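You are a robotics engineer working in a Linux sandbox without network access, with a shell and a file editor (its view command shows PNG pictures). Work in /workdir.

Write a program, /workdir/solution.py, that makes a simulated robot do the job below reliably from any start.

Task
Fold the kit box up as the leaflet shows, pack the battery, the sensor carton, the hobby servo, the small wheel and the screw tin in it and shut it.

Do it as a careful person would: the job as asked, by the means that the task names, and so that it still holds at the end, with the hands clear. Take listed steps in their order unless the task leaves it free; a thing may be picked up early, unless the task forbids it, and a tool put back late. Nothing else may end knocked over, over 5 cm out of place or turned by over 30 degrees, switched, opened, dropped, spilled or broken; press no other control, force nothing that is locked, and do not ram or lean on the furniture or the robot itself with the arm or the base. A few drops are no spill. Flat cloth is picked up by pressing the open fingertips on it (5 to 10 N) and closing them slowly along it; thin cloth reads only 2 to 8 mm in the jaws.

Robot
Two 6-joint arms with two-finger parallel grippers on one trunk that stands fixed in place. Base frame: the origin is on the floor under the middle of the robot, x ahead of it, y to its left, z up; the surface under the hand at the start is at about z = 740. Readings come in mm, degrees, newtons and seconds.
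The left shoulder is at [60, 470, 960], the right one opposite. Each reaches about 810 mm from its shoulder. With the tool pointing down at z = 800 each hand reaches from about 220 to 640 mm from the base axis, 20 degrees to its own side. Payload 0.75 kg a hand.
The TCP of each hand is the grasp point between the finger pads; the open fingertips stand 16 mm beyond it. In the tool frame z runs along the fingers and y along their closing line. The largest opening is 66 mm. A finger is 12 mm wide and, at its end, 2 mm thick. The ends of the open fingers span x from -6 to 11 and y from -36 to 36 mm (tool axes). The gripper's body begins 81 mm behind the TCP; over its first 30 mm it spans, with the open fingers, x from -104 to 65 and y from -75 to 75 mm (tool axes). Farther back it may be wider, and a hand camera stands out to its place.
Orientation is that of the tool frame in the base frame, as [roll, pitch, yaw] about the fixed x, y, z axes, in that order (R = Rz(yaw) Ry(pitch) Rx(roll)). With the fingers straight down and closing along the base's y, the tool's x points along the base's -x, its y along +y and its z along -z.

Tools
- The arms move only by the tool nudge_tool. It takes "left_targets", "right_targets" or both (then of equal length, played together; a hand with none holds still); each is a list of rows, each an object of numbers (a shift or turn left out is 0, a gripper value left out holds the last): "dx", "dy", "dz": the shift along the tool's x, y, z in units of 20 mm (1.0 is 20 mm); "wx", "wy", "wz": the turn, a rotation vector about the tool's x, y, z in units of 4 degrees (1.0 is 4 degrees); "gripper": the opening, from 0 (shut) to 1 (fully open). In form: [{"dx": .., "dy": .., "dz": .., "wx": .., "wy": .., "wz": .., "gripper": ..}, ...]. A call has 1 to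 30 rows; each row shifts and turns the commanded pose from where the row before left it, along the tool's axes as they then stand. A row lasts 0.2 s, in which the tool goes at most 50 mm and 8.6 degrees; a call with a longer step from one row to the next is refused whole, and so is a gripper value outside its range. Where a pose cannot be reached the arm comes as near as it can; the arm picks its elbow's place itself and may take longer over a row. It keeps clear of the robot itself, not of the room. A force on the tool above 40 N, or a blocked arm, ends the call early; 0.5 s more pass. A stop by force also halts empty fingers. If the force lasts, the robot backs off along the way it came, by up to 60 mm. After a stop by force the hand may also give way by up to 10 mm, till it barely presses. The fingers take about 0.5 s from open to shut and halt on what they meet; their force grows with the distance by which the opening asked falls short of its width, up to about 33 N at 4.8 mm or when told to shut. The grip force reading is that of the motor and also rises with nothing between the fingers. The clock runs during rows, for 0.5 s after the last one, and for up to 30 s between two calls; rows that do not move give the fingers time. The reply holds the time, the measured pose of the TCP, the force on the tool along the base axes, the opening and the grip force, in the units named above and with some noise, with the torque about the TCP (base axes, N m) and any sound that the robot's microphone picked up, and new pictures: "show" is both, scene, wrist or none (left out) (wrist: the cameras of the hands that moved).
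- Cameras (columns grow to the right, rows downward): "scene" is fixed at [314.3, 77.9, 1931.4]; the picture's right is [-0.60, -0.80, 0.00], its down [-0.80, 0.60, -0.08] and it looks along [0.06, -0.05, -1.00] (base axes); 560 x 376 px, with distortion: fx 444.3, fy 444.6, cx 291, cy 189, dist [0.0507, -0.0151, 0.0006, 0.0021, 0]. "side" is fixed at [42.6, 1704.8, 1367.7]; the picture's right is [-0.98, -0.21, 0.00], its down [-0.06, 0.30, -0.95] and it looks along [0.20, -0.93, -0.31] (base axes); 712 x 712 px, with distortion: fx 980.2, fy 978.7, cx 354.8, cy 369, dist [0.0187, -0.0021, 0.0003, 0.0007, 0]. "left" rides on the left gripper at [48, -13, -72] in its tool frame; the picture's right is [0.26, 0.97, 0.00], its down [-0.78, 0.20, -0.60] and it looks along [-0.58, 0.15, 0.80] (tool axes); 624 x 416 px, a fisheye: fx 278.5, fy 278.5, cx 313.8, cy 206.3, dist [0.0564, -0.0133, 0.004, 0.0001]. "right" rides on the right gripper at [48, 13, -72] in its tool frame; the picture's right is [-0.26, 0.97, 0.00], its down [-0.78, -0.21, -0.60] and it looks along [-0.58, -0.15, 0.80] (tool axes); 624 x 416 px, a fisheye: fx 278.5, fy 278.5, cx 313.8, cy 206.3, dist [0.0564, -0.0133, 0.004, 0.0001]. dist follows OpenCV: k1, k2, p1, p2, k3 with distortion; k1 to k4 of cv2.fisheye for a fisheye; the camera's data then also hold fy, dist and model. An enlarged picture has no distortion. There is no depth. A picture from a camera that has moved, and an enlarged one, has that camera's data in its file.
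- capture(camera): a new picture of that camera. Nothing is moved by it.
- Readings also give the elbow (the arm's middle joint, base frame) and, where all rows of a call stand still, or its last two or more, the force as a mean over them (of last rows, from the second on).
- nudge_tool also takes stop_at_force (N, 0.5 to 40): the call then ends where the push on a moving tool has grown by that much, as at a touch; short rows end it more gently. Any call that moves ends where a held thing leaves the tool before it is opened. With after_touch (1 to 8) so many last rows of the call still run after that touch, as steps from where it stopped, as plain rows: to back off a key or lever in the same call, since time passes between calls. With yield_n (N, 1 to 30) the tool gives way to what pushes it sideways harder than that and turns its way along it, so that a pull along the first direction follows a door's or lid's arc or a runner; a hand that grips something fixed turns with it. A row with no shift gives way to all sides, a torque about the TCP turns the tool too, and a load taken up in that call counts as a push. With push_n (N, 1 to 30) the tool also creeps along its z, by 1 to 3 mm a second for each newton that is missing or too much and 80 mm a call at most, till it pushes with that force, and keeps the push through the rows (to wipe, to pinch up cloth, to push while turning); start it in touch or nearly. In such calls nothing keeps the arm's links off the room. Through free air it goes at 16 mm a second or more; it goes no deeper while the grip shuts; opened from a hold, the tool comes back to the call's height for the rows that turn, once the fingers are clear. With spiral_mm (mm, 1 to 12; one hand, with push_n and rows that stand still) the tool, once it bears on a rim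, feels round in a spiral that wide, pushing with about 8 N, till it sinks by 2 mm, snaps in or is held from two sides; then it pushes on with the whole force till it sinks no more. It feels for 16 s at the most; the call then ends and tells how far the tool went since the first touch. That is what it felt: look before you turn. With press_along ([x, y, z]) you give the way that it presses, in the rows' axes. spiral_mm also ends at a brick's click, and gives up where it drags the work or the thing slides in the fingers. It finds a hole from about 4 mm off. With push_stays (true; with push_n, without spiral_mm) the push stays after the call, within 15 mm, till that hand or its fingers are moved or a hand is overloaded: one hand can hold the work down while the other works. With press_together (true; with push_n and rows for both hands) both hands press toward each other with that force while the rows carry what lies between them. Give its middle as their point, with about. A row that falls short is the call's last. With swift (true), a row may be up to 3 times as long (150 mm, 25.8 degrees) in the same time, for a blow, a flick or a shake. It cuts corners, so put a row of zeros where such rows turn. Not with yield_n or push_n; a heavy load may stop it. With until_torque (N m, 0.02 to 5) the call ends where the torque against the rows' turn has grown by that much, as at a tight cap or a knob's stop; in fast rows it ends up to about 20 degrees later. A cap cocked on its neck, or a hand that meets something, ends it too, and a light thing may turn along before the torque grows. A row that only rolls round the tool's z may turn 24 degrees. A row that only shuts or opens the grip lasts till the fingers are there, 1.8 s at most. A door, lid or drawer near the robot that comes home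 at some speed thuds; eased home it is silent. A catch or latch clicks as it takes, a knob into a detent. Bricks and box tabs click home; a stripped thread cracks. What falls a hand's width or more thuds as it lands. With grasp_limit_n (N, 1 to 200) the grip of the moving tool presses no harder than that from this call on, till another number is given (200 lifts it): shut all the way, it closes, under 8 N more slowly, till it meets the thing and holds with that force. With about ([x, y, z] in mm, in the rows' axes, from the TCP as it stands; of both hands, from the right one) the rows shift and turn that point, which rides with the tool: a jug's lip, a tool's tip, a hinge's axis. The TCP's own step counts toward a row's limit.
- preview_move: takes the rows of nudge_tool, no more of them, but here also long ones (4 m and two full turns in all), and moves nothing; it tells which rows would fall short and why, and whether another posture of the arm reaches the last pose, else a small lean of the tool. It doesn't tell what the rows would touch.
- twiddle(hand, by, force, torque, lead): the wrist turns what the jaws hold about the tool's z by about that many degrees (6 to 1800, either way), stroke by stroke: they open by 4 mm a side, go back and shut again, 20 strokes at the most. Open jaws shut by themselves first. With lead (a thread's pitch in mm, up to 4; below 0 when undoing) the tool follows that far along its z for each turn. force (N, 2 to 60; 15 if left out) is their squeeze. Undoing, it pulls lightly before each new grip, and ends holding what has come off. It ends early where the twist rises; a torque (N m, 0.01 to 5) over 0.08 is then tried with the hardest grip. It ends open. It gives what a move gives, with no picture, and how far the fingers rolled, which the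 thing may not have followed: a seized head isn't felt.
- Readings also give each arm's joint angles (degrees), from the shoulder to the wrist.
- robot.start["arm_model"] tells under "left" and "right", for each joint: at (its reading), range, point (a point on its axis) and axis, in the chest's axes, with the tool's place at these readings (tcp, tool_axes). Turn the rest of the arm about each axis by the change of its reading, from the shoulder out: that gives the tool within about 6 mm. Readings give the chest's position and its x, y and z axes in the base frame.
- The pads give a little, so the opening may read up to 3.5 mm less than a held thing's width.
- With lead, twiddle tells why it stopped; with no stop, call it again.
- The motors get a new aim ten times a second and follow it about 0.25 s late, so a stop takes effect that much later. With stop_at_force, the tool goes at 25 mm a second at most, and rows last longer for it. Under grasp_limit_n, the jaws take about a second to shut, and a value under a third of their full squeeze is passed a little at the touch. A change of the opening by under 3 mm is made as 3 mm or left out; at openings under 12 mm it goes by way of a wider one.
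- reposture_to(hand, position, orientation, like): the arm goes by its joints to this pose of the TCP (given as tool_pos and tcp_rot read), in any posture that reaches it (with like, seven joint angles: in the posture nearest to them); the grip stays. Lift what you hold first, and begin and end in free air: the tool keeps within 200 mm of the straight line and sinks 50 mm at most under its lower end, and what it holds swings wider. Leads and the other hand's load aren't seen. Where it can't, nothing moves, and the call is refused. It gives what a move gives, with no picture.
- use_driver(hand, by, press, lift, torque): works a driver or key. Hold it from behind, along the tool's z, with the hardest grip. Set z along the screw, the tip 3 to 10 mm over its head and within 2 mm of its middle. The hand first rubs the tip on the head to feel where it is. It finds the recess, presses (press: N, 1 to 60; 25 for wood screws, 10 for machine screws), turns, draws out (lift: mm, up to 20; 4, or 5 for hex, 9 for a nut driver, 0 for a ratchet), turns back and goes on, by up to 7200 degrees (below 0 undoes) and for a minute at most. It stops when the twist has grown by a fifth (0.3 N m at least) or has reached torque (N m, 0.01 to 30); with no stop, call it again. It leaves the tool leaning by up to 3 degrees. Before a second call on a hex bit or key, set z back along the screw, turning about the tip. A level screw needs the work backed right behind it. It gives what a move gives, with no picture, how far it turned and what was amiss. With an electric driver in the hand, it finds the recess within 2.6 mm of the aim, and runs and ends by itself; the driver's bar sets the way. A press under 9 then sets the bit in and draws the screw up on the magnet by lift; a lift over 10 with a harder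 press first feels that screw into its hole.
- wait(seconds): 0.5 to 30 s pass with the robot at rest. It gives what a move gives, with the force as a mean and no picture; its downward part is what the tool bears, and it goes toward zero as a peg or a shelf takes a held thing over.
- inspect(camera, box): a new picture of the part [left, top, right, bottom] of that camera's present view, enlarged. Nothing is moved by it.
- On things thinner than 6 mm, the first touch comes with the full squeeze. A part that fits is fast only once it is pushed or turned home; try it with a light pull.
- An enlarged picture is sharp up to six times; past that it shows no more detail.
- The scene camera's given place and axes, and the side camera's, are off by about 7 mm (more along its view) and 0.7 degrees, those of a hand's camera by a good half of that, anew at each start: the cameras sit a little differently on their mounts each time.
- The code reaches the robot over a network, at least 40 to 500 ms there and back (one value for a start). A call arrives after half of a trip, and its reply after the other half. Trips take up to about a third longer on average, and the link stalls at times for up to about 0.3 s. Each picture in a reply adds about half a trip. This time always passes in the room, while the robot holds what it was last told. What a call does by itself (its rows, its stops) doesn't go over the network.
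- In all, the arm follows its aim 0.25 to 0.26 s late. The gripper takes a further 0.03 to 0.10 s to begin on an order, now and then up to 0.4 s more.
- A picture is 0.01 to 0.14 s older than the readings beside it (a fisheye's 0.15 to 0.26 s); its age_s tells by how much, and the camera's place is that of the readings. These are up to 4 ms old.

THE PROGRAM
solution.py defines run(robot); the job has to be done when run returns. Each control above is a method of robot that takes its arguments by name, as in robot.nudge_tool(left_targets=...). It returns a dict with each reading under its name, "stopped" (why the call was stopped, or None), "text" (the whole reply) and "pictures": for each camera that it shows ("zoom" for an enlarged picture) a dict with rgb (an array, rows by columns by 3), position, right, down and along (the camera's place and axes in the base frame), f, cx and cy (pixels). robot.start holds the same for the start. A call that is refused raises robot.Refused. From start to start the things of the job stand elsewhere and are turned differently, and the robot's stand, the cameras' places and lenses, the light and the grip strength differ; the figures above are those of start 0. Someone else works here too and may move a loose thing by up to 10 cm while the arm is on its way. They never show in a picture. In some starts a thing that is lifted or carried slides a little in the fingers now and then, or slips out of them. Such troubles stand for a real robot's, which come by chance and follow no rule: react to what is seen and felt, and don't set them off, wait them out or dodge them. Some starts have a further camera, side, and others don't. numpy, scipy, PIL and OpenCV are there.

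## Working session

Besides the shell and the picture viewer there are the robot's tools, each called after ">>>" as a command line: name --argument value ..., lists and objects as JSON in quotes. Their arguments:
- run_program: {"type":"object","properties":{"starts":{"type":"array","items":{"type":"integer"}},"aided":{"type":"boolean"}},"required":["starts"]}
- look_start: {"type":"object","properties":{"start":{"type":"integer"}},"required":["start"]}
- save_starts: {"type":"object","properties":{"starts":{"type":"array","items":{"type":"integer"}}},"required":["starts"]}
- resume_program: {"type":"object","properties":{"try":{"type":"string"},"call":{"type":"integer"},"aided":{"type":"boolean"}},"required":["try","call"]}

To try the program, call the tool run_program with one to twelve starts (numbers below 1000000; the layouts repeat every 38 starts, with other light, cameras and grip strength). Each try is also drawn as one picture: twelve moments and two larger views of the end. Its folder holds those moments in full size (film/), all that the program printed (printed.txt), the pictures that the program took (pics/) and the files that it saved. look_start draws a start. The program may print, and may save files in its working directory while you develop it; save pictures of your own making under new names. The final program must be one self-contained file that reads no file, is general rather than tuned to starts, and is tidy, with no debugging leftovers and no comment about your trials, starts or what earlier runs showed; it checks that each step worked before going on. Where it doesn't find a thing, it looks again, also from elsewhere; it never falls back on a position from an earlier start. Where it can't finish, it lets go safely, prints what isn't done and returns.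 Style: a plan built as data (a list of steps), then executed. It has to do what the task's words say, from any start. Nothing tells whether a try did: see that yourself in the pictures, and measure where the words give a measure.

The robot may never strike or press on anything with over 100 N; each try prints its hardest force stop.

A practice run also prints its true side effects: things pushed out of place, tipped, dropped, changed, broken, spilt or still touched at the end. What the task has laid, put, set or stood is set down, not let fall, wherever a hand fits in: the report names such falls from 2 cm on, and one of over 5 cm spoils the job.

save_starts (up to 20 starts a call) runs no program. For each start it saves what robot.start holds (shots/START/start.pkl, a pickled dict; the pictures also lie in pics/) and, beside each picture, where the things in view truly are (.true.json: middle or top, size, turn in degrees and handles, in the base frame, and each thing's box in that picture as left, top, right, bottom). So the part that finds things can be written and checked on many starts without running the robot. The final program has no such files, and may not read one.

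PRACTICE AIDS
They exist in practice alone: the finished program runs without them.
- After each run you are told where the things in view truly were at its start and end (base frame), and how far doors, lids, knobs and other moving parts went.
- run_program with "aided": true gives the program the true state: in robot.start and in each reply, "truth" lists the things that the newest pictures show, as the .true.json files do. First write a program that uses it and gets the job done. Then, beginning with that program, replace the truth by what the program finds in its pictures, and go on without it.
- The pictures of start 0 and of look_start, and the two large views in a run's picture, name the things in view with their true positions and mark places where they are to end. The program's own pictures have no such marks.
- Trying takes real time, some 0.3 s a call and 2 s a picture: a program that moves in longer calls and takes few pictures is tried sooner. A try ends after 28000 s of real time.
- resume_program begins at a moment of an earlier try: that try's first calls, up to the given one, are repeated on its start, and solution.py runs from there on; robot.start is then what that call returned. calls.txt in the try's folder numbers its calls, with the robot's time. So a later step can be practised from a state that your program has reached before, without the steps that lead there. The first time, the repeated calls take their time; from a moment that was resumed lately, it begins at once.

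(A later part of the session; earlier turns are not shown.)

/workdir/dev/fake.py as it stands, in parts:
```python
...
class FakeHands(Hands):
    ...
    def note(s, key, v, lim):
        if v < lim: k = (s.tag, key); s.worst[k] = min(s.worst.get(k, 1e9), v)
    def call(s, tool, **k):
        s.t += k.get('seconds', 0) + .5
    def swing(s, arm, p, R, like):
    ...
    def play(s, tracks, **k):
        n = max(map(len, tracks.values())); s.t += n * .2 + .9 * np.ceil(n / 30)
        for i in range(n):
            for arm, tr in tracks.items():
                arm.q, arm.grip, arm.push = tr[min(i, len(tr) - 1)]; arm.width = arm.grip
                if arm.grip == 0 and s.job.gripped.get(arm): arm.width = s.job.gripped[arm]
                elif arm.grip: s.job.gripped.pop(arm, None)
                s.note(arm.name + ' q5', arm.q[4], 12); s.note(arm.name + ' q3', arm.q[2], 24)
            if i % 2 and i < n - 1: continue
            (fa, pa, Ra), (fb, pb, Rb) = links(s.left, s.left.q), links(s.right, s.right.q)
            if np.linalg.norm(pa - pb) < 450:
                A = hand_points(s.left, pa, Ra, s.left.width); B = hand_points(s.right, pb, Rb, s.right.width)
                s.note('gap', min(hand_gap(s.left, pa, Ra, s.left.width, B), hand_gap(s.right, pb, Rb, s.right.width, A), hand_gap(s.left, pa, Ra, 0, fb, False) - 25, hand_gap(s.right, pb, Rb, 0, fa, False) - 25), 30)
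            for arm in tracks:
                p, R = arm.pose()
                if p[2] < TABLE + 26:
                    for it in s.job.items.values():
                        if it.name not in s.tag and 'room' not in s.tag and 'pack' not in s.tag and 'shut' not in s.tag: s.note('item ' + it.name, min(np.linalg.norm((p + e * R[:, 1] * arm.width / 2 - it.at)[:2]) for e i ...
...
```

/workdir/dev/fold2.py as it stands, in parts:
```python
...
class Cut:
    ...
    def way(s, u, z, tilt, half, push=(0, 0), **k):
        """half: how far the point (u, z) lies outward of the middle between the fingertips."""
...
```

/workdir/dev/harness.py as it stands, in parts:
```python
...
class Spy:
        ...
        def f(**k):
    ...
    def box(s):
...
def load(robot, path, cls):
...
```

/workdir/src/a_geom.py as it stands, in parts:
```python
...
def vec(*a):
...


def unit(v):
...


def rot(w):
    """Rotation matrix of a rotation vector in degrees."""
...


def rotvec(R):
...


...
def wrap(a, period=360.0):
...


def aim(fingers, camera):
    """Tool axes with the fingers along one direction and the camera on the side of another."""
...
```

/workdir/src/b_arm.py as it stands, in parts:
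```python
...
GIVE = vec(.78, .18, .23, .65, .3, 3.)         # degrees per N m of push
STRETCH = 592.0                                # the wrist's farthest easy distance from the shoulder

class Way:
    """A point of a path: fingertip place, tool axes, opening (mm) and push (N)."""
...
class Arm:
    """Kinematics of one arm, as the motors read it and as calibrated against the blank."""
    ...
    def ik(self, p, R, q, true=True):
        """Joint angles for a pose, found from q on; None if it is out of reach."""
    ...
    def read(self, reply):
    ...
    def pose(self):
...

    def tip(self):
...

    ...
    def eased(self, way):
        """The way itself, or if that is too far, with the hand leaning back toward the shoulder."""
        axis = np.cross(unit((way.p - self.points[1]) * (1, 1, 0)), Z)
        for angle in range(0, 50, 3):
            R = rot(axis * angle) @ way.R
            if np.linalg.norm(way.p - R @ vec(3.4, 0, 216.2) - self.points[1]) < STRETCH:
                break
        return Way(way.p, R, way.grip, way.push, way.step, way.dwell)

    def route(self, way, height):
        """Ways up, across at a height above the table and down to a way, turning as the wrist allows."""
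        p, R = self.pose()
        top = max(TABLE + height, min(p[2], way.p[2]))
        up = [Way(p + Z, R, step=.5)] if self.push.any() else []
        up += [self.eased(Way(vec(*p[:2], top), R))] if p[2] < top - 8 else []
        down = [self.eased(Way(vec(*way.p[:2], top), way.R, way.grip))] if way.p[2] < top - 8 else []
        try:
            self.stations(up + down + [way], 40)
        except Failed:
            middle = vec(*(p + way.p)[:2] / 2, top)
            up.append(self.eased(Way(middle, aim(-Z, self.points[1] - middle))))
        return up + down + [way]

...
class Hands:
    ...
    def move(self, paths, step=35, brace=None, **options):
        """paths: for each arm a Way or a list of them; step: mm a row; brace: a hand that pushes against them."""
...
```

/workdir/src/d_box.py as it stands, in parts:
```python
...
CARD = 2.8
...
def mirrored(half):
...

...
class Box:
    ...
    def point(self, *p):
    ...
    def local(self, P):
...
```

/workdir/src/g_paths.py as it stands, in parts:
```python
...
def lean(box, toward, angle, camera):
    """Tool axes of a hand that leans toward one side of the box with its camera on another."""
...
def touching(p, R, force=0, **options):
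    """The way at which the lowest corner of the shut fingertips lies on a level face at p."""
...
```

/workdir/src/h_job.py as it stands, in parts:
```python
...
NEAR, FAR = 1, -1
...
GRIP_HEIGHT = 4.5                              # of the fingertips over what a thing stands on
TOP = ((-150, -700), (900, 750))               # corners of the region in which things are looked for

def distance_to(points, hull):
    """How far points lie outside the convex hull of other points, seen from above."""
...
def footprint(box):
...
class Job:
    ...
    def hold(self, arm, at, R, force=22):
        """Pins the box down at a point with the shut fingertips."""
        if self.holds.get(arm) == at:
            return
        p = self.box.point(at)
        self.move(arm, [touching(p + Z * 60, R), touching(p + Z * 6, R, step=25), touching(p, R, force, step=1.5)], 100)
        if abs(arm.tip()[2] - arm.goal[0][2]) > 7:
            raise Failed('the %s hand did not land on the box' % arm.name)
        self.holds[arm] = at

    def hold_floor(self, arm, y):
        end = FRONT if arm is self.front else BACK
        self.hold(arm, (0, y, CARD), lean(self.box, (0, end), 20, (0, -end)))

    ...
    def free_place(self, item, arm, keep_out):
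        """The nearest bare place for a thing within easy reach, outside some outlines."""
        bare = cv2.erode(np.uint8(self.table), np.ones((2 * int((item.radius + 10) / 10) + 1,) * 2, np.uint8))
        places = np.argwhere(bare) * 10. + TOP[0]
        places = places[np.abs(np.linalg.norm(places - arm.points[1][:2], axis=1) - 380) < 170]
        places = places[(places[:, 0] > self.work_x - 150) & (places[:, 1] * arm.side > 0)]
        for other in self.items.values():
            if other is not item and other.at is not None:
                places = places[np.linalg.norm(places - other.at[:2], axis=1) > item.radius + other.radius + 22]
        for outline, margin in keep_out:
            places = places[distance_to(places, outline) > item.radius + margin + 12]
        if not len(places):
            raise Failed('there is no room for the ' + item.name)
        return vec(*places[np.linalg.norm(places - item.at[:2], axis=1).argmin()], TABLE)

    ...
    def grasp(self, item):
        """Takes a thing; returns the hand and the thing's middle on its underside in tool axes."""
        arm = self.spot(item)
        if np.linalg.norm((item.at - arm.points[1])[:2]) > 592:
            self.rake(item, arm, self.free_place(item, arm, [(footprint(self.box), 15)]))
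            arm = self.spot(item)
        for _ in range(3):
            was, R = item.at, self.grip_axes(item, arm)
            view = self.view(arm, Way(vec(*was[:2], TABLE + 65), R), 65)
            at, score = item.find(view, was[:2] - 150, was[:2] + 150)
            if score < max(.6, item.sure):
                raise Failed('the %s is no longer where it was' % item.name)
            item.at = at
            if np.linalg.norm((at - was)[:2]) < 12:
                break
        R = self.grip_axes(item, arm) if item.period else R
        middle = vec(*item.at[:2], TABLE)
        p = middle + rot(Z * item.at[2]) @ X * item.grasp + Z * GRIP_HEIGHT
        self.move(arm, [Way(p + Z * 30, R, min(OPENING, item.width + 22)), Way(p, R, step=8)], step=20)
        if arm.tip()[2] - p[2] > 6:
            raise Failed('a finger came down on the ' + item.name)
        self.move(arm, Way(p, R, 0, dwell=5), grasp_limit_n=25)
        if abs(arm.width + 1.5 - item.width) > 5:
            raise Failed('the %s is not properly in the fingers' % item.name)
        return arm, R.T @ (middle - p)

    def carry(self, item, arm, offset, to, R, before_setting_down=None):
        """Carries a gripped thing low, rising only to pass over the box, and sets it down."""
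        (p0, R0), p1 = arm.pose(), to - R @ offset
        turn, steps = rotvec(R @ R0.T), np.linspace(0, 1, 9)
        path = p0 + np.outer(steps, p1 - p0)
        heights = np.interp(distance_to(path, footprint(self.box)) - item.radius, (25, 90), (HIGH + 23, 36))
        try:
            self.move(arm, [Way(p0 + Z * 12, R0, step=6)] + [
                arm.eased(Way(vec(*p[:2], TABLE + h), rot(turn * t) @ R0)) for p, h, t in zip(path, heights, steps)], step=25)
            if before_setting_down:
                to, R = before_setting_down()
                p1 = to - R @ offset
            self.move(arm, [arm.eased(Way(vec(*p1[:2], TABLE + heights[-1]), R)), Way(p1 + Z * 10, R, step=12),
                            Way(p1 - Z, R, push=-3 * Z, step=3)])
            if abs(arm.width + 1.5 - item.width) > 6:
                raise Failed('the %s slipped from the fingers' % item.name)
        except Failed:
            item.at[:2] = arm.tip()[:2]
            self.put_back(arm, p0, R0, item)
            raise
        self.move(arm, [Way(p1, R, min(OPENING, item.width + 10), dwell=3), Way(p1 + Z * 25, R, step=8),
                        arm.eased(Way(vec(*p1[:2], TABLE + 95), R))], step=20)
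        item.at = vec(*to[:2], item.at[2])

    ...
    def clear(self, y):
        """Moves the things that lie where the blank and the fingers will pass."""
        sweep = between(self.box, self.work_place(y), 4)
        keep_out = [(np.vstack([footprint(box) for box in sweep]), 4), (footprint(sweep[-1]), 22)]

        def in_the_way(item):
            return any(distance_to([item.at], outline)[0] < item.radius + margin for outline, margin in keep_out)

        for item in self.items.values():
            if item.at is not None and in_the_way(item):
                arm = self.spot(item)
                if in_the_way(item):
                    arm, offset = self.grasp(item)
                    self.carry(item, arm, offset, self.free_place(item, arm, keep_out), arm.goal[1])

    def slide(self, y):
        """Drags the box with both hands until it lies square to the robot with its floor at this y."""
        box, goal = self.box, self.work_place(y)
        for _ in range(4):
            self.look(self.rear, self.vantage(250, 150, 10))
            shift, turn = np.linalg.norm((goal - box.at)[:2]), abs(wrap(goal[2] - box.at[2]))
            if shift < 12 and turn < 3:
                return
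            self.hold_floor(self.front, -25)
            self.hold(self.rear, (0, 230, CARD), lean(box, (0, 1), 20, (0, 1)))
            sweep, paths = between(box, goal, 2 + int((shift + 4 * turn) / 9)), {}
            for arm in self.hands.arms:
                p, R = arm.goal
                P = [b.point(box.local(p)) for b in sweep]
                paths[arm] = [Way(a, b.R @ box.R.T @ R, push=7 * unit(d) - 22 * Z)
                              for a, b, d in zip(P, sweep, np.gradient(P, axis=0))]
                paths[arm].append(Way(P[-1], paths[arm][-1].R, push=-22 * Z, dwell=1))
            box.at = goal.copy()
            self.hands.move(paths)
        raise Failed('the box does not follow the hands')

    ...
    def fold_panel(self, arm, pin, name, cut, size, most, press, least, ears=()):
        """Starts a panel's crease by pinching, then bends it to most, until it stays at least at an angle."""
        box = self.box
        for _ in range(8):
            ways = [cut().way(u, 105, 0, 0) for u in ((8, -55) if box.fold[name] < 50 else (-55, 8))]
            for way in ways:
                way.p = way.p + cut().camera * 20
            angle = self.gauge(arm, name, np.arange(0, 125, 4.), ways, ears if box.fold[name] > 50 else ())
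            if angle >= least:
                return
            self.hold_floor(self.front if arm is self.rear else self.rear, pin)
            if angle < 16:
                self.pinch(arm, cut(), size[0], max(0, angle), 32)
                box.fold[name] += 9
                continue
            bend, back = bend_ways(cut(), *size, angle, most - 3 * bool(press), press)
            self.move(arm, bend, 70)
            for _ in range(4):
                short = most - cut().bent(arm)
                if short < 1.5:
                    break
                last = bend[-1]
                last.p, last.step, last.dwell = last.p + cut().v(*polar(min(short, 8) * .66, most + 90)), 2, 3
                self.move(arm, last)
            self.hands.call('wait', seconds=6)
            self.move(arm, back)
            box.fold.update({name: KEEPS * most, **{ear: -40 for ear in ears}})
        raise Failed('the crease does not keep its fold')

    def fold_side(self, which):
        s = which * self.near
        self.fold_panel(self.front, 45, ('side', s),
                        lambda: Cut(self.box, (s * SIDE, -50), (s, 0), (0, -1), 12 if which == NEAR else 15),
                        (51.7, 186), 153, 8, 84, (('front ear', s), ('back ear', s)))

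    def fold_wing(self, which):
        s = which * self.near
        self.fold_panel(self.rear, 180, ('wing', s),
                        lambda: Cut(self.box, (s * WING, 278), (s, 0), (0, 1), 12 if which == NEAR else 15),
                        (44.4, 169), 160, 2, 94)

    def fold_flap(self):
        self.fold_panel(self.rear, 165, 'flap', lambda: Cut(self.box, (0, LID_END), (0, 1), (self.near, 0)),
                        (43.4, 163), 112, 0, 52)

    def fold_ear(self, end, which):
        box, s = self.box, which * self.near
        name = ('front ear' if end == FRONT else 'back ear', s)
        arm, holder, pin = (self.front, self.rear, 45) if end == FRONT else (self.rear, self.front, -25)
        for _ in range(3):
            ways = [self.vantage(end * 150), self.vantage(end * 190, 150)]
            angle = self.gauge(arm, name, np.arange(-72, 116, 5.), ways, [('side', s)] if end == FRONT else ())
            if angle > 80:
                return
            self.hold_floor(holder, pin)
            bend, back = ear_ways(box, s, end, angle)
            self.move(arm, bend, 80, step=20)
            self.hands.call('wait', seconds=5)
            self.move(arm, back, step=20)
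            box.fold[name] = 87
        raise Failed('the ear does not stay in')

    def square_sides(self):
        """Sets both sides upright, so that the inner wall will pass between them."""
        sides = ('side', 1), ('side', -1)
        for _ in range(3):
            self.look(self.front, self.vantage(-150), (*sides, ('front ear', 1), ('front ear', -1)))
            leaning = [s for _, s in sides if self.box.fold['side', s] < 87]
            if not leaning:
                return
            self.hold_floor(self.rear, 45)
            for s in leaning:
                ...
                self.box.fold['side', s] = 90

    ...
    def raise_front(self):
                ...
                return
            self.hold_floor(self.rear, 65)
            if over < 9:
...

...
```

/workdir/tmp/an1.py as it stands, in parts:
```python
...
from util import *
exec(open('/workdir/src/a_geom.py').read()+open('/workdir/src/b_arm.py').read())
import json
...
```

```bash
cd /workdir && python3 - <<'E'
p='dev/fake.py'; s=open(p).read()
s=s.replace("        if v < lim: k = (s.tag, key); s.worst[k] = min(s.worst.get(k, 1e9), v)","""        if v < lim:
            k = (s.tag, key); s.worst[k] = min(s.worst.get(k, 1e9), v)
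            if os.environ.get('V'): print('   ', s.tag, key, int(v), *[(a.name[0], s.job.box.local(a.tip()).astype(int), (a.pose()[1][:, 0] @ s.job.box.R).round(1)) for a in s.arms])""")
open(p,'w').write(s)
E
V=1 python3 dev/fake.py 0 | sed 's/array//g; s/  */ /g' | cut -c1-170 | awk 'NR%2==1' | head -50
```

```text
 fold up the near side gap 29 ('l', ([116, -50, 8]), ([-0. , -1. , -0.2])) ('r', ([ 0, 40, 4]), ([-0. , -0.9, 0.3]))
 fold up the near side gap 27 ('l', ([116, -50, 2]), ([-0. , -1. , -0.2])) ('r', ([ 0, 40, 4]), ([-0. , -0.9, 0.3]))
 fold up the near side gap 25 ('l', ([113, -50, 2]), ([-0. , -1. , -0.2])) ('r', ([ 0, 40, 4]), ([-0. , -0.9, 0.3]))
 fold up the near side gap 22 ('l', ([113, -50, 3]), ([-0. , -1. , -0.2])) ('r', ([ 0, 40, 4]), ([-0. , -0.9, 0.3]))
 fold up the near side gap 13 ('l', ([111, -50, 10]), ([ 0. , -1. , -0.2])) ('r', ([ 0, 40, 4]), ([-0. , -0.9, 0.3]))
 fold up the near side gap 9 ('l', ([107, -50, 20]), ([ 0.1, -1. , -0.2])) ('r', ([ 0, 40, 4]), ([-0. , -0.9, 0.3]))
 fold up the near side gap 9 ('l', ([107, -50, 20]), ([ 0.1, -1. , -0.2])) ('r', ([ 0, 40, 4]), ([-0. , -0.9, 0.3]))
 fold up the near side gap 11 ('l', ([110, -50, 20]), ([ 0.1, -1. , -0.2])) ('r', ([ 0, 40, 4]), ([-0. , -0.9, 0.3]))
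 fold up the near side gap 29 ('l', ([115, -50, 29]), ([ 0. , -1. , -0.2])) ('r', ([ 0, 40, 4]), ([-0. , -0.9, 0.3]))
 fold up the near side gap 27 ('l', ([116, -50, 3]), ([-0. , -1. , -0.2])) ('r', ([ 0, 40, 4]), ([-0. , -0.9, 0.3]))
 fold up the near side gap 26 ('l', ([114, -50, 2]), ([-0. , -1. , -0.2])) ('r', ([ 0, 40, 4]), ([-0. , -0.9, 0.3]))
 fold up the near side gap 24 ('l', ([112, -50, 2]), ([-0. , -1. , -0.2])) ('r', ([ 0, 40, 4]), ([-0. , -0.9, 0.3]))
 fold up the near side gap 19 ('l', ([112, -50, 4]), ([ 0. , -1. , -0.2])) ('r', ([ 0, 40, 4]), ([-0. , -0.9, 0.3]))
 fold up the near side gap 12 ('l', ([109, -50, 12]), ([ 0.1, -1. , -0.2])) ('r', ([ 0, 40, 4]), ([-0. , -0.9, 0.3]))
 fold up the near side gap 8 ('l', ([106, -50, 20]), ([ 0.1, -1. , -0.2])) ('r', ([ 0, 40, 4]), ([-0. , -0.9, 0.3]))
 fold up the near side gap 8 ('l', ([106, -50, 20]), ([ 0.1, -1. , -0.2])) ('r', ([ 0, 40, 4]), ([-0. , -0.9, 0.3]))
 fold up the near side gap 12 ('l', ([112, -50, 21]), ([ 0.1, -1. , -0.2])) ('r', ([ 0, 40, 4]), ([-0. , -0.9, 0.3]))
 fold up the near side gap 27 ('l', ([110, -50, 5]), ([-0. , -1. , -0.2])) ('r', ([ 0, 40, 4]), ([-0. , -0.9, 0.3]))
 fold up the near side gap 29 ('l', ([103, -50, 16]), ([-0. , -1. , -0.2])) ('r', ([ 0, 40, 4]), ([-0. , -0.9, 0.3]))
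 fold up the near side gap 28 ('l', ([ 36, -50, 34]), ([-0. , -1. , -0.2])) ('r', ([ 0, 40, 4]), ([-0. , -0.9, 0.3]))
 fold up the near side gap 22 ('l', ([ 26, -50, 24]), ([-0. , -1. , -0.2])) ('r', ([ 0, 40, 4]), ([-0. , -0.9, 0.3]))
 fold up the near side gap 21 ('l', ([ 25, -50, 23]), ([-0. , -1. , -0.2])) ('r', ([ 0, 40, 4]), ([-0. , -0.9, 0.3]))
 fold up the near side gap 20 ('l', ([ 25, -50, 22]), ([-0. , -1. , -0.2])) ('r', ([ 0, 40, 4]), ([-0. , -0.9, 0.3]))
 fold up the near side gap 29 ('l', ([ 41, -50, 38]), ([-0. , -1. , -0.2])) ('r', ([ 0, 40, 4]), ([-0. , -0.9, 0.3]))
 fold up the far side gap 24 ('l', ([-113, -50, 5]), ([-0. , -1. , -0.3])) ('r', ([ 0, 40, 4]), ([-0. , -0.9, 0.3]))
 fold up the far side gap 10 ('l', ([-109, -50, 15]), ([-0.1, -1. , -0.2])) ('r', ([ 0, 40, 4]), ([-0. , -0.9, 0.3]))
 fold up the far side gap 0 ('l', ([-107, -50, 20]), ([-0.1, -1. , -0.2])) ('r', ([ 0, 40, 4]), ([-0. , -0.9, 0.3]))
 fold up the far side gap 0 ('l', ([-107, -50, 20]), ([-0.1, -1. , -0.2])) ('r', ([ 0, 40, 4]), ([-0. , -0.9, 0.3]))
 fold up the far side gap 20 ('l', ([-113, -50, 21]), ([-0.1, -1. , -0.2])) ('r', ([ 0, 40, 4]), ([-0. , -0.9, 0.3]))
 fold up the far side gap 22 ('l', ([-111, -50, 8]), ([-0. , -1. , -0.3])) ('r', ([ 0, 40, 4]), ([-0. , -0.9, 0.3]))
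 fold up the far side gap 0 ('l', ([-107, -50, 17]), ([-0.1, -1. , -0.2])) ('r', ([ 0, 40, 4]), ([-0. , -0.9, 0.3]))
 fold up the far side gap 0 ('l', ([-106, -50, 20]), ([-0.1, -1. , -0.2])) ('r', ([ 0, 40, 4]), ([-0. , -0.9, 0.3]))
 fold up the far side gap 0 ('l', ([-108, -50, 20]), ([-0.1, -1. , -0.2])) ('r', ([ 0, 40, 4]), ([-0. , -0.9, 0.3]))
 fold up the far side gap 26 ('l', ([-114, -50, 21]), ([-0.1, -1. , -0.2])) ('r', ([ 0, 40, 4]), ([-0. , -0.9, 0.3]))
 fold up the far side gap 22 ('l', ([-26, -50, 24]), ([ 0. , -1. , -0.3])) ('r', ([ 0, 40, 4]), ([-0. , -0.9, 0.3]))
 fold up the far side gap 21 ('l', ([-26, -50, 23]), ([ 0. , -1. , -0.3])) ('r', ([ 0, 40, 4]), ([-0. , -0.9, 0.3]))
 fold up the far side gap 20 ('l', ([-25, -50, 22]), ([ 0. , -1. , -0.3])) ('r', ([ 0, 40, 4]), ([-0. , -0.9, 0.3]))
 fold in the far front ear gap 29 ('l', ([-35, -67, 15]), ([ 0. , -0.9, -0.3])) ('r', ([ 0, 40, 4]), ([-0. , -0.9, 0.3]))
 fold down the inner wall gap 23 ('l', ([ 0, -100, 18]), ([ 1., -0., -0.])) ('r', ([ 0, 60, 4]), ([-0. , -0.9, 0.3]))
 fold down the inner wall gap 23 ('l', ([ 0, -100, 18]), ([ 1., -0., -0.])) ('r', ([ 0, 60, 4]), ([-0. , -0.9, 0.3]))
 fold down the inner wall gap 23 ('l', ([ 0, -100, 18]), ([ 1., -0., -0.])) ('r', ([ 0, 60, 4]), ([-0. , -0.9, 0.3]))
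 fold in the far back ear gap 24 ('l', ([ 0, -20, 4]), ([-0. , 0.9, 0.3])) ('r', ([-32, 74, 15]), ([ 0. , 0.9, -0.3]))
 fold in the far back ear gap 25 ('l', ([ 0, -20, 4]), ([-0. , 0.9, 0.3])) ('r', ([-31, 77, 15]), ([ 0. , 0.9, -0.3]))
 fold up the near wing gap 23 ('l', ([ 0, 184, 4]), ([-0. , 0.9, 0.3])) ('r', ([108, 278, 4]), ([-0. , 1. , -0.2]))
 fold up the near wing gap 22 ('l', ([ 0, 184, 4]), ([-0. , 0.9, 0.3])) ('r', ([106, 278, 2]), ([-0. , 1. , -0.2]))
 fold up the near wing gap 21 ('l', ([ 0, 184, 4]), ([-0. , 0.9, 0.3])) ('r', ([104, 278, 2]), ([-0. , 1. , -0.2]))
 fold up the near wing gap 17 ('l', ([ 0, 184, 4]), ([-0. , 0.9, 0.3])) ('r', ([104, 278, 4]), ([ 0. , 1. , -0.2]))
 fold up the near wing gap 15 ('l', ([ 0, 184, 4]), ([-0. , 0.9, 0.3])) ('r', ([102, 278, 11]), ([ 0.1, 1. , -0.2]))
 fold up the near wing gap 2 ('l', ([ 0, 184, 4]), ([-0. , 0.9, 0.3])) ('r', ([ 99, 278, 18]), ([ 0.1, 1. , -0.2]))
 fold up the near wing gap 2 ('l', ([ 0, 184, 4]), ([-0. , 0.9, 0.3])) ('r', ([ 99, 278, 18]), ([ 0.1, 1. , -0.2]))
```

```bash
cd /workdir && sed -i "s/self.fold_panel(self.front, 45,/self.fold_panel(self.front, 60,/; s/(self.front, self.rear, 45) if end == FRONT else (self.rear, self.front, -25)/(self.front, self.rear, 60) if end == FRONT else (self.rear, self.front, -35)/; s/self.hold_floor(self.rear, 45)/self.hold_floor(self.rear, 60)/; s/self.hold_floor(self.rear, 65)/self.hold_floor(self.rear, 74)/; s/self.hold_floor(self.front, -25)/self.hold_floor(self.front, -35)/; s/self.fold_panel(self.rear, 180,/self.fold_panel(self.rear, 162,/; s/self.fold_panel(self.rear, 165,/self.fold_panel(self.rear, 162,/" src/h_job.py && sed -i "s/False) - 25), 30)/False) - 25), 15)/" dev/fake.py && (python3 dev/fake.py $(seq 0 2 37) > tmp/f0.txt & python3 dev/fake.py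 $(seq 1 2 37) > tmp/f1.txt; wait); sort -n tmp/f0.txt tmp/f1.txt | sed 's/fold up the //g; s/  */ /g' | cut -c1-330
```

```text
0 675s x 408 edge 220 || near side: gap 9; far side: gap 0; near wing: gap 4; far wing: gap 2; far wing: right q5 11
1 363s x 372 edge 160 || near side: gap 9; far side: gap 0; fold in the near front ear: left q5 11; near wing: gap 4
1 FAILED far wing the right arm cannot reach [ 472. -138. 759.] [65, 409, 384, 370, 58, 50, 215, 128]
2 775s x 410 edge 230; battery [359 315]->[360 340]; carton [464 290]->[470 340]; servo [284 198]->[270 300]; tin [ 374 -395]->[ 370 -410] || near side: gap 9; far side: gap 0; near wing: gap 4; far wing: gap 2; far wing: right q5 11
3 709s x 410 edge 270; carton [636 255]->[540 220] || near side: gap 9; far side: gap 0; near wing: gap 4; far wing: gap 2; far wing: right q5 11
4 704s x 410 edge 230; carton [635 277]->[560 270] || near side: gap 9; far side: gap 0; near wing: gap 4; far wing: gap 2; far wing: right q5 11
5 363s x 372 edge 180 || slide the blank between the hands: right q5 10; near side: gap 9; far side: gap 0; fold in the near front ear: left q5 11; near wing: gap 4
5 FAILED far wing the right arm cannot reach [ 472. -138. 759.] [65, 409, 384, 370, 58, 50, 215, 128]
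6 742s x 410 edge 210; wheel [ 272 -225]->[ 270 -350]; tin [ 451 -281]->[ 450 -390] || near side: gap 9; far side: gap 0; near wing: gap 4; far wing: gap 2; far wing: right q5 11
7 364s x 372 edge 210 || near side: gap 9; far side: gap 0; fold in the near front ear: left q5 11; near wing: gap 4
7 FAILED far wing the right arm cannot reach [ 472. -138. 759.] [65, 409, 384, 370, 58, 50, 215, 128]
8 362s x 386 edge 260 || near side: gap 9; far side: gap 0; near wing: gap 4
8 FAILED far wing the right arm cannot reach [ 486. -138. 759.] [65, 409, 384, 370, 58, 50, 215, 128]
9 718s x 410 edge 220; tin [ 471 -357]->[ 470 -390] || near side: gap 9; far side: gap 0; near wing: gap 4; far wing: gap 2; far wing: right q5 11
10 382s x 384 edge 190; tin [ 299 -337]->[ 250 -350] || near side: gap 9; far side: gap 0; near wing: gap 4
10 FAILED far wing the right arm cannot reach [ 484. -138. 759.] [65, 409, 384, 370, 58, 50, 215, 128]
11 402s x 382 edge 190; wheel [ 270 -242]->[ 240 -340]; tin [ 439 -257]->[ 520 -340] || near side: gap 9; far side: gap 0; near wing: gap 4
11 FAILED far wing the right arm cannot reach [ 482. -138. 759.] [65, 409, 384, 370, 58, 50, 215, 128]
12 382s x 372 edge 200; servo [237 262]->[240 310] || near side: gap 9; far side: gap 0; fold in the near front ear: left q5 11; near wing: gap 4
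12 FAILED far wing the right arm cannot reach [ 472. -138. 759.] [65, 409, 384, 370, 58, 50, 215, 128]
13 362s x 372 edge 160 || near side: gap 9; far side: gap 0; fold in the near front ear: left q5 11; near wing: gap 4
13 FAILED far wing the right arm cannot reach [ 472. -138. 759.] [65, 409, 384, 370, 58, 50, 215, 128]
14 411s x 387 edge 220; battery [428 256]->[430 340]; carton [538 208]->[560 270] || near side: gap 9; far side: gap 0; near wing: gap 4
14 FAILED far wing the right arm cannot reach [ 487. -138. 759.] [65, 409, 384, 370, 58, 50, 215, 128]
15 381s x 372 edge 190; wheel [ 255 -309]->[ 230 -340] || near side: gap 9; far side: gap 0; fold in the near front ear: left q5 11; near wing: gap 4
15 FAILED far wing the right arm cannot reach [ 472. -138. 759.] [65, 409, 384, 370, 58, 50, 215, 128]
16 713s x 410 edge 270; battery [458 367]->[460 400] || near side: gap 9; far side: gap 0; near wing: gap 4; far wing: gap 2; far wing: left q5 11
17 742s x 410 edge 200; wheel [ 288 -301]->[ 270 -350]; tin [ 559 -276]->[ 540 -350] || near side: gap 9; far side: gap 0; near wing: gap 4; far wing: gap 2; far wing: right q5 11
18 362s x 372 edge 230 || near side: gap 9; far side: gap 0; fold in the near front ear: left q5 11; near wing: gap 4
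18 FAILED far wing the right arm cannot reach [ 472. -138. 759.] [65, 409, 384, 370, 58, 50, 215, 128]
19 705s x 410 edge 270; carton [643 337]->[590 340] || near side: gap 9; far side: gap 0; near wing: gap 4; far wing: gap 2; far wing: right q5 11
20 401s x 384 edge 240; wheel [ 291 -328]->[ 270 -370]; tin [ 432 -332]->[ 430 -390] || near side: gap 9; far side: gap 0; near wing: gap 4
20 FAILED far wing the right arm cannot reach [ 484. -138. 759.] [65, 409, 384, 370, 58, 50, 215, 128]
21 364s x 372 edge 200 || near side: gap 9; far side: gap 0; fold in the near front ear: left q5 11; near wing: gap 4
21 FAILED far wing the right arm cannot reach [ 472. -138. 759.] [65, 409, 384, 370, 58, 50, 215, 128]
22 708s x 410 edge 280; carton [641 297]->[590 330] || near side: gap 9; far side: gap 0; near wing: gap 4; far wing: gap 2; far wing: right q5 11
23 384s x 372 edge 190; servo [249 221]->[230 300] || slide the blank between the hands: right q5 12; near side: gap 9; far side: gap 0; fold in the near front ear: left q5 11; near wing: gap 4
23 FAILED far wing the right arm cannot reach [ 472. -138. 759.] [65, 409, 384, 370, 58, 50, 215, 128]
24 710s x 410 edge 210; carton [660 325]->[560 360] || near side: gap 9; far side: gap 0; near wing: gap 4; far wing: gap 2; far wing: right q5 11
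25 401s x 372 edge 160; wheel [ 281 -290]->[ 230 -340]; tin [ 373 -337]->[ 370 -390] || near side: gap 9; far side: gap 0; fold in the near front ear: left q5 11; near wing: gap 4
25 FAILED far wing the right arm cannot reach [ 472. -138. 759.] [65, 409, 384, 370, 58, 50, 215, 128]
26 717s x 410 edge 200; wheel [ 562 -297]->[ 540 -360] || near side: gap 9; far side: gap 0; near wing: gap 4; far wing: gap 2; far wing: right q5 11
27 743s x 410 edge 340; servo [390 314]->[380 330]; wheel [ 506 -363]->[ 510 -380]; carton [642 329]->[590 330] || near side: gap 9; far side: gap 0; near wing: gap 4; far wing: gap 2; far wing: right q5 11
28 384s x 377 edge 150; battery [602 284]->[560 440] || near side: gap 9; far side: gap 0; fold in the near front ear: left q5 12; near wing: gap 4
28 FAILED far wing the right arm cannot reach [ 477. -138. 759.] [65, 409, 384, 370, 58, 50, 215, 128]
29 548s x 410 edge 290; tin [ 313 -299]->[ 320 -390]; servo [730 236]->[580 290] || near side: gap 9; far side: gap 0; near wing: gap 4; far wing: gap 2; far wing: right q5 11
29 FAILED pack the hobby servo the left arm cannot reach [734. 235. 763.] [65, 514, 59, 270, 247, 58, 50, 215, 128]
30 737s x 410 edge 180; wheel [ 354 -270]->[ 270 -350]; tin [ 532 -266]->[ 580 -310] || near side: gap 9; far side: gap 0; near wing: gap 4; far wing: gap 2; far wing: right q5 11
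31 420s x 372 edge 200; battery [341 312]->[350 340]; carton [496 259]->[530 290]; wheel [ 449 -327]->[ 510 -350] || near side: gap 9; far side: gap 0; fold in the near front ear: left q5 11; near wing: gap 4
31 FAILED far wing the right arm cannot reach [ 472. -138. 759.] [65, 409, 384, 370, 58, 50, 215, 128]
32 399s x 372 edge 200; wheel [ 346 -332]->[ 350 -390]; tin [ 429 -372]->[ 430 -390] || slide the blank between the hands: right q5 11; near side: gap 9; far side: gap 0; fold in the near front ear: left q5 11; near wing: gap 4
32 FAILED far wing the right arm cannot reach [ 472. -138. 759.] [65, 409, 384, 370, 58, 50, 215, 128]
33 404s x 372 edge 190; battery [520 248]->[530 290]; servo [299 259]->[300 330] || near side: gap 9; far side: gap 0; fold in the near front ear: left q5 11; near wing: gap 4
33 FAILED far wing the right arm cannot reach [ 472. -138. 759.] [65, 409, 384, 370, 58, 50, 215, 128]
34 703s x 410 edge 210; tin [ 645 -208]->[ 560 -250] || near side: gap 9; far side: gap 0; near wing: gap 4; far wing: gap 2; far wing: right q5 11
35 593s x 410 edge 280; battery [596 436]->[600 460]; wheel [ 410 -302]->[ 410 -390]; tin [ 297 -195]->[ 310 -380] || near side: gap 9; far side: gap 0; near wing: gap 4; far wing: gap 2; far wing: right q5 11
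35 FAILED pack the sensor carton the left arm cannot reach [514. 375. 776.] [65, 520, 299, 58, 50, 215, 128]
36 407s x 389 edge 200; battery [519 293]->[540 350]; servo [244 313]->[240 340] || near side: gap 9; far side: gap 0; near wing: gap 4
36 FAILED far wing the left arm cannot reach [489. 138. 759.] [65, 409, 384, 370, 58, 50, 215, 128]
37 424s x 372 edge 190; carton [386 287]->[390 340]; servo [245 219]->[230 300]; tin [ 489 -290]->[ 520 -330] || slide the blank between the hands: right q5 3; near side: gap 9; far side: gap 0; fold in the near front ear: left q5 11; near wing: gap 4
37 FAILED far wing the right arm cannot reach [ 472. -138. 759.] [65, 409, 384, 370, 58, 50, 215, 128]
```

```bash
cd /workdir && python3 - <<'E'
p='src/b_arm.py'; s=open(p).read()
a=s.index("        axis = np.cross(unit((way.p"); b=s.index("        return Way(way.p, R, way.grip")
s=s[:a]+'''        axis = np.cross(unit((way.p - self.points[1]) * (1, 1, 0)), Z)
        for angle in range(0, 50, 3):
            R = rot(axis * angle) @ way.R
            wrist = way.p - R @ WRIST - self.points[1]
            far = np.linalg.norm(wrist)
            if far < STRETCH and np.degrees(np.arccos(wrist[2] / far) - np.arccos(far / 606)) < 75:
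                break
'''+s[b:]
s=s.replace('''STRETCH = 592.0  ''','''WRIST = vec(3.4, 0, 216.2)                     # from the wrist to the fingertips, tool axes
STRETCH = 592.0  ''')
s=s.replace('''    def route(self, way, height):''','''    def heading(self, p, R):
        """The compass angle of the hand's camera, counted on from the shoulder's side as the wrist turns."""
        inward = np.degrees(np.arctan2(*(p - self.points[1])[1::-1])) + 180
        return inward + wrap(np.degrees(np.arctan2(R[1, 0], R[0, 0])) - inward)

    def route(self, way, height):''')
open(p,'w').write(s)
p='src/h_job.py'; s=open(p).read()
s=s.replace("turn, steps = rotvec(R @ R0.T), np.linspace(0, 1, 9)","turn, steps = Z * (arm.heading(p1, R) - arm.heading(p0, R0)), np.linspace(0, 1, 9)")
s=s.replace('''        p = self.box.point(at)
        self.move(arm, [touching(p + Z * 60, R)''','''        p = self.box.point(at)
        R = arm.eased(Way(p + Z * 60, R)).R
        self.move(arm, [touching(p + Z * 60, R)''')
s=s.replace('''    def hold_floor(self, arm, y):''','''    def hold_floor(self, arm, y, x=0):''').replace("self.hold(arm, (0, y, CARD), lean(self.box, (0, end)","self.hold(arm, (x, y, CARD), lean(self.box, (0, end)")
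s=s.replace("self.hold_floor(self.front if arm is self.rear else self.rear, pin)","self.hold_floor(self.front if arm is self.rear else self.rear, *pin)")
s=s.replace("self.fold_panel(self.front, 60,","self.fold_panel(self.front, (52, -22 * s),").replace("self.fold_panel(self.rear, 162, ('wing'","self.fold_panel(self.rear, (168, -30 * s), ('wing'").replace("self.fold_panel(self.rear, 162, 'flap'","self.fold_panel(self.rear, (162, 0), 'flap'")
s=s.replace("(0, 1), 12 if which == NEAR else 15),\n                        (44.4","(0, 1), 12 if which == NEAR else 4),\n                        (44.4")
s=s.replace("self.hold(self.rear, (0, 230, CARD), lean(box, (0, 1), 20, (0, 1)))","self.hold(self.rear, (0, 230, CARD), lean(box, (0, 1), 8, (0, 1)))")
s=s.replace("paths[arm] = [Way(a, b.R @ box.R.T @ R, push=7 * unit(d) - 22 * Z)","paths[arm] = [arm.eased(Way(a, b.R @ box.R.T @ R, push=7 * unit(d) - 22 * Z))")
s=s.replace("keep_out = [(np.vstack([footprint(box) for box in sweep]), 4), (footprint(sweep[-1]), 22)]","keep_out = [np.vstack([footprint(box) for box in sweep]), sweep[-1].point(np.c_[WORK_ROOM, np.zeros(len(WORK_ROOM))])]")
s=s.replace("return any(distance_to([item.at], outline)[0] < item.radius + margin for outline, margin in keep_out)","return any(distance_to([item.at], outline)[0] < item.radius + 4 for outline in keep_out)")
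s=s.replace('''        for outline, margin in keep_out:
            places = places[distance_to(places, outline) > item.radius + margin + 12]''','''        for outline in keep_out:
            places = places[distance_to(places, outline) > item.radius + 20]''').replace("[(footprint(self.box), 15)]","[footprint(self.box)]")
s=s.replace('''TOP = ((-150''','''WORK_ROOM = mirrored([(60, -228), (162, -140), (162, 200), (138, 315), (75, 382)])
TOP = ((-150''')
open(p,'w').write(s)
E
cat > dev/fakeall.sh <<'E'
cd /workdir; (python3 dev/fake.py $(seq 0 2 37) > tmp/f0.txt & python3 dev/fake.py $(seq 1 2 37) > tmp/f1.txt; wait); grep -h FAILED tmp/f[01].txt | cut -c1-200; cat tmp/f[01].txt | grep -v FAILED | sed 's/.*|| //' | tr ';' '\n' | sed 's/^ //' | sort | uniq -c; echo moves $(cat tmp/f[01].txt | grep -o -- '->' | wc -l)
E
bash dev/fakeall.sh
```

```text
29 FAILED pack the hobby servo the left arm cannot reach [734. 235. 763.] [65, 516, 59, 272, 249, 58, 51, 223, 129]
     14 fold in the near front ear: left q5 11
      1 fold in the near front ear: left q5 12
     38 fold up the far side: gap 6
     38 fold up the far wing: gap 2
moves 52
```

```bash
cd /workdir && V=1 python3 dev/fake.py 0 | sed 's/array//g; s/  */ /g' | cut -c1-170 | awk 'NR%2==1' | head -14; python3 - <<'E'
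exec(open('/workdir/dev/off.py').read())
s=pickle.load(open('/workdir/shots/29/start.pkl','rb')); a=Arm('left',s)
p=vec(730,236,760); out=unit((p-a.points[1])*(1,1,0))
for ang in range(24,60,4):
    R=rot(np.cross(out,Z)*ang)@aim(-Z,-out); print(ang,a.ik(p,R,a.home), np.linalg.norm(p-R@WRIST-a.points[1]))
E
```

```text
 fold up the far side gap 6 ('l', ([-107, -50, 20]), ([-0.1, -1. , -0.2])) ('r', ([22, 47, 4]), ([-0. , -0.9, 0.3]))
 fold up the far side gap 6 ('l', ([-107, -50, 20]), ([-0.1, -1. , -0.2])) ('r', ([22, 47, 4]), ([-0. , -0.9, 0.3]))
 fold up the far side gap 5 ('l', ([-106, -50, 20]), ([-0.1, -1. , -0.2])) ('r', ([22, 47, 4]), ([-0. , -0.9, 0.3]))
 fold up the far side gap 5 ('l', ([-106, -50, 20]), ([-0.1, -1. , -0.2])) ('r', ([22, 47, 4]), ([-0. , -0.9, 0.3]))
 fold up the far wing gap 5 ('l', ([ 30, 172, 4]), ([-0. , 0.9, 0.3])) ('r', ([-102, 278, 11]), ([-0. , 1. , -0.1]))
 fold up the far wing gap 1 ('l', ([ 30, 172, 4]), ([-0. , 0.9, 0.3])) ('r', ([-100, 278, 18]), ([-0. , 1. , -0.1]))
 fold up the far wing gap 1 ('l', ([ 30, 172, 4]), ([-0. , 0.9, 0.3])) ('r', ([-100, 278, 18]), ([-0. , 1. , -0.1]))
 fold up the far wing gap 5 ('l', ([ 30, 172, 4]), ([-0. , 0.9, 0.3])) ('r', ([-105, 278, 19]), ([-0. , 1. , -0.1]))
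 fold up the far wing gap 5 ('l', ([ 30, 172, 4]), ([-0. , 0.9, 0.3])) ('r', ([-102, 278, 11]), ([-0. , 1. , -0.1]))
 fold up the far wing gap 1 ('l', ([ 30, 172, 4]), ([-0. , 0.9, 0.3])) ('r', ([-99, 278, 17]), ([-0. , 1. , -0.1]))
 fold up the far wing gap 1 ('l', ([ 30, 172, 4]), ([-0. , 0.9, 0.3])) ('r', ([-99, 278, 17]), ([-0. , 1. , -0.1]))
 fold up the far wing gap 5 ('l', ([ 30, 172, 4]), ([-0. , 0.9, 0.3])) ('r', ([-105, 278, 19]), ([-0. , 1. , -0.1]))
 fold up the far wing gap 11 ('l', ([ 30, 172, 4]), ([-0. , 0.9, 0.3])) ('r', ([-26, 278, 17]), ([ 0. , 1. , -0.1]))
 fold up the far wing gap 11 ('l', ([ 30, 172, 4]), ([-0. , 0.9, 0.3])) ('r', ([-26, 278, 16]), ([ 0. , 1. , -0.1]))
24 None 624.5761513190112
28 None 610.9529591028744
32 [19.2 70.9 29.9  0.  47.2 -0. ] 597.902535877507
36 [19.2 66.2 41.1  0.  36.7 -0.1] 585.5288214671258
40 [19.2 63.4 48.7  0.  27.9 -0. ] 573.9377446135237
44 [19.2 61.6 54.5  0.  19.9 -0.1] 563.2357587251361
48 [19.2 60.5 59.3  0.  12.3 -0.1] 553.5280006478932
52 [19.2 59.8 63.1  0.1  5.1 -0.1] 544.9160807548075
56 [19.2 59.7 66.3 -0.2 -1.9  0.2] 537.4955528807272
```

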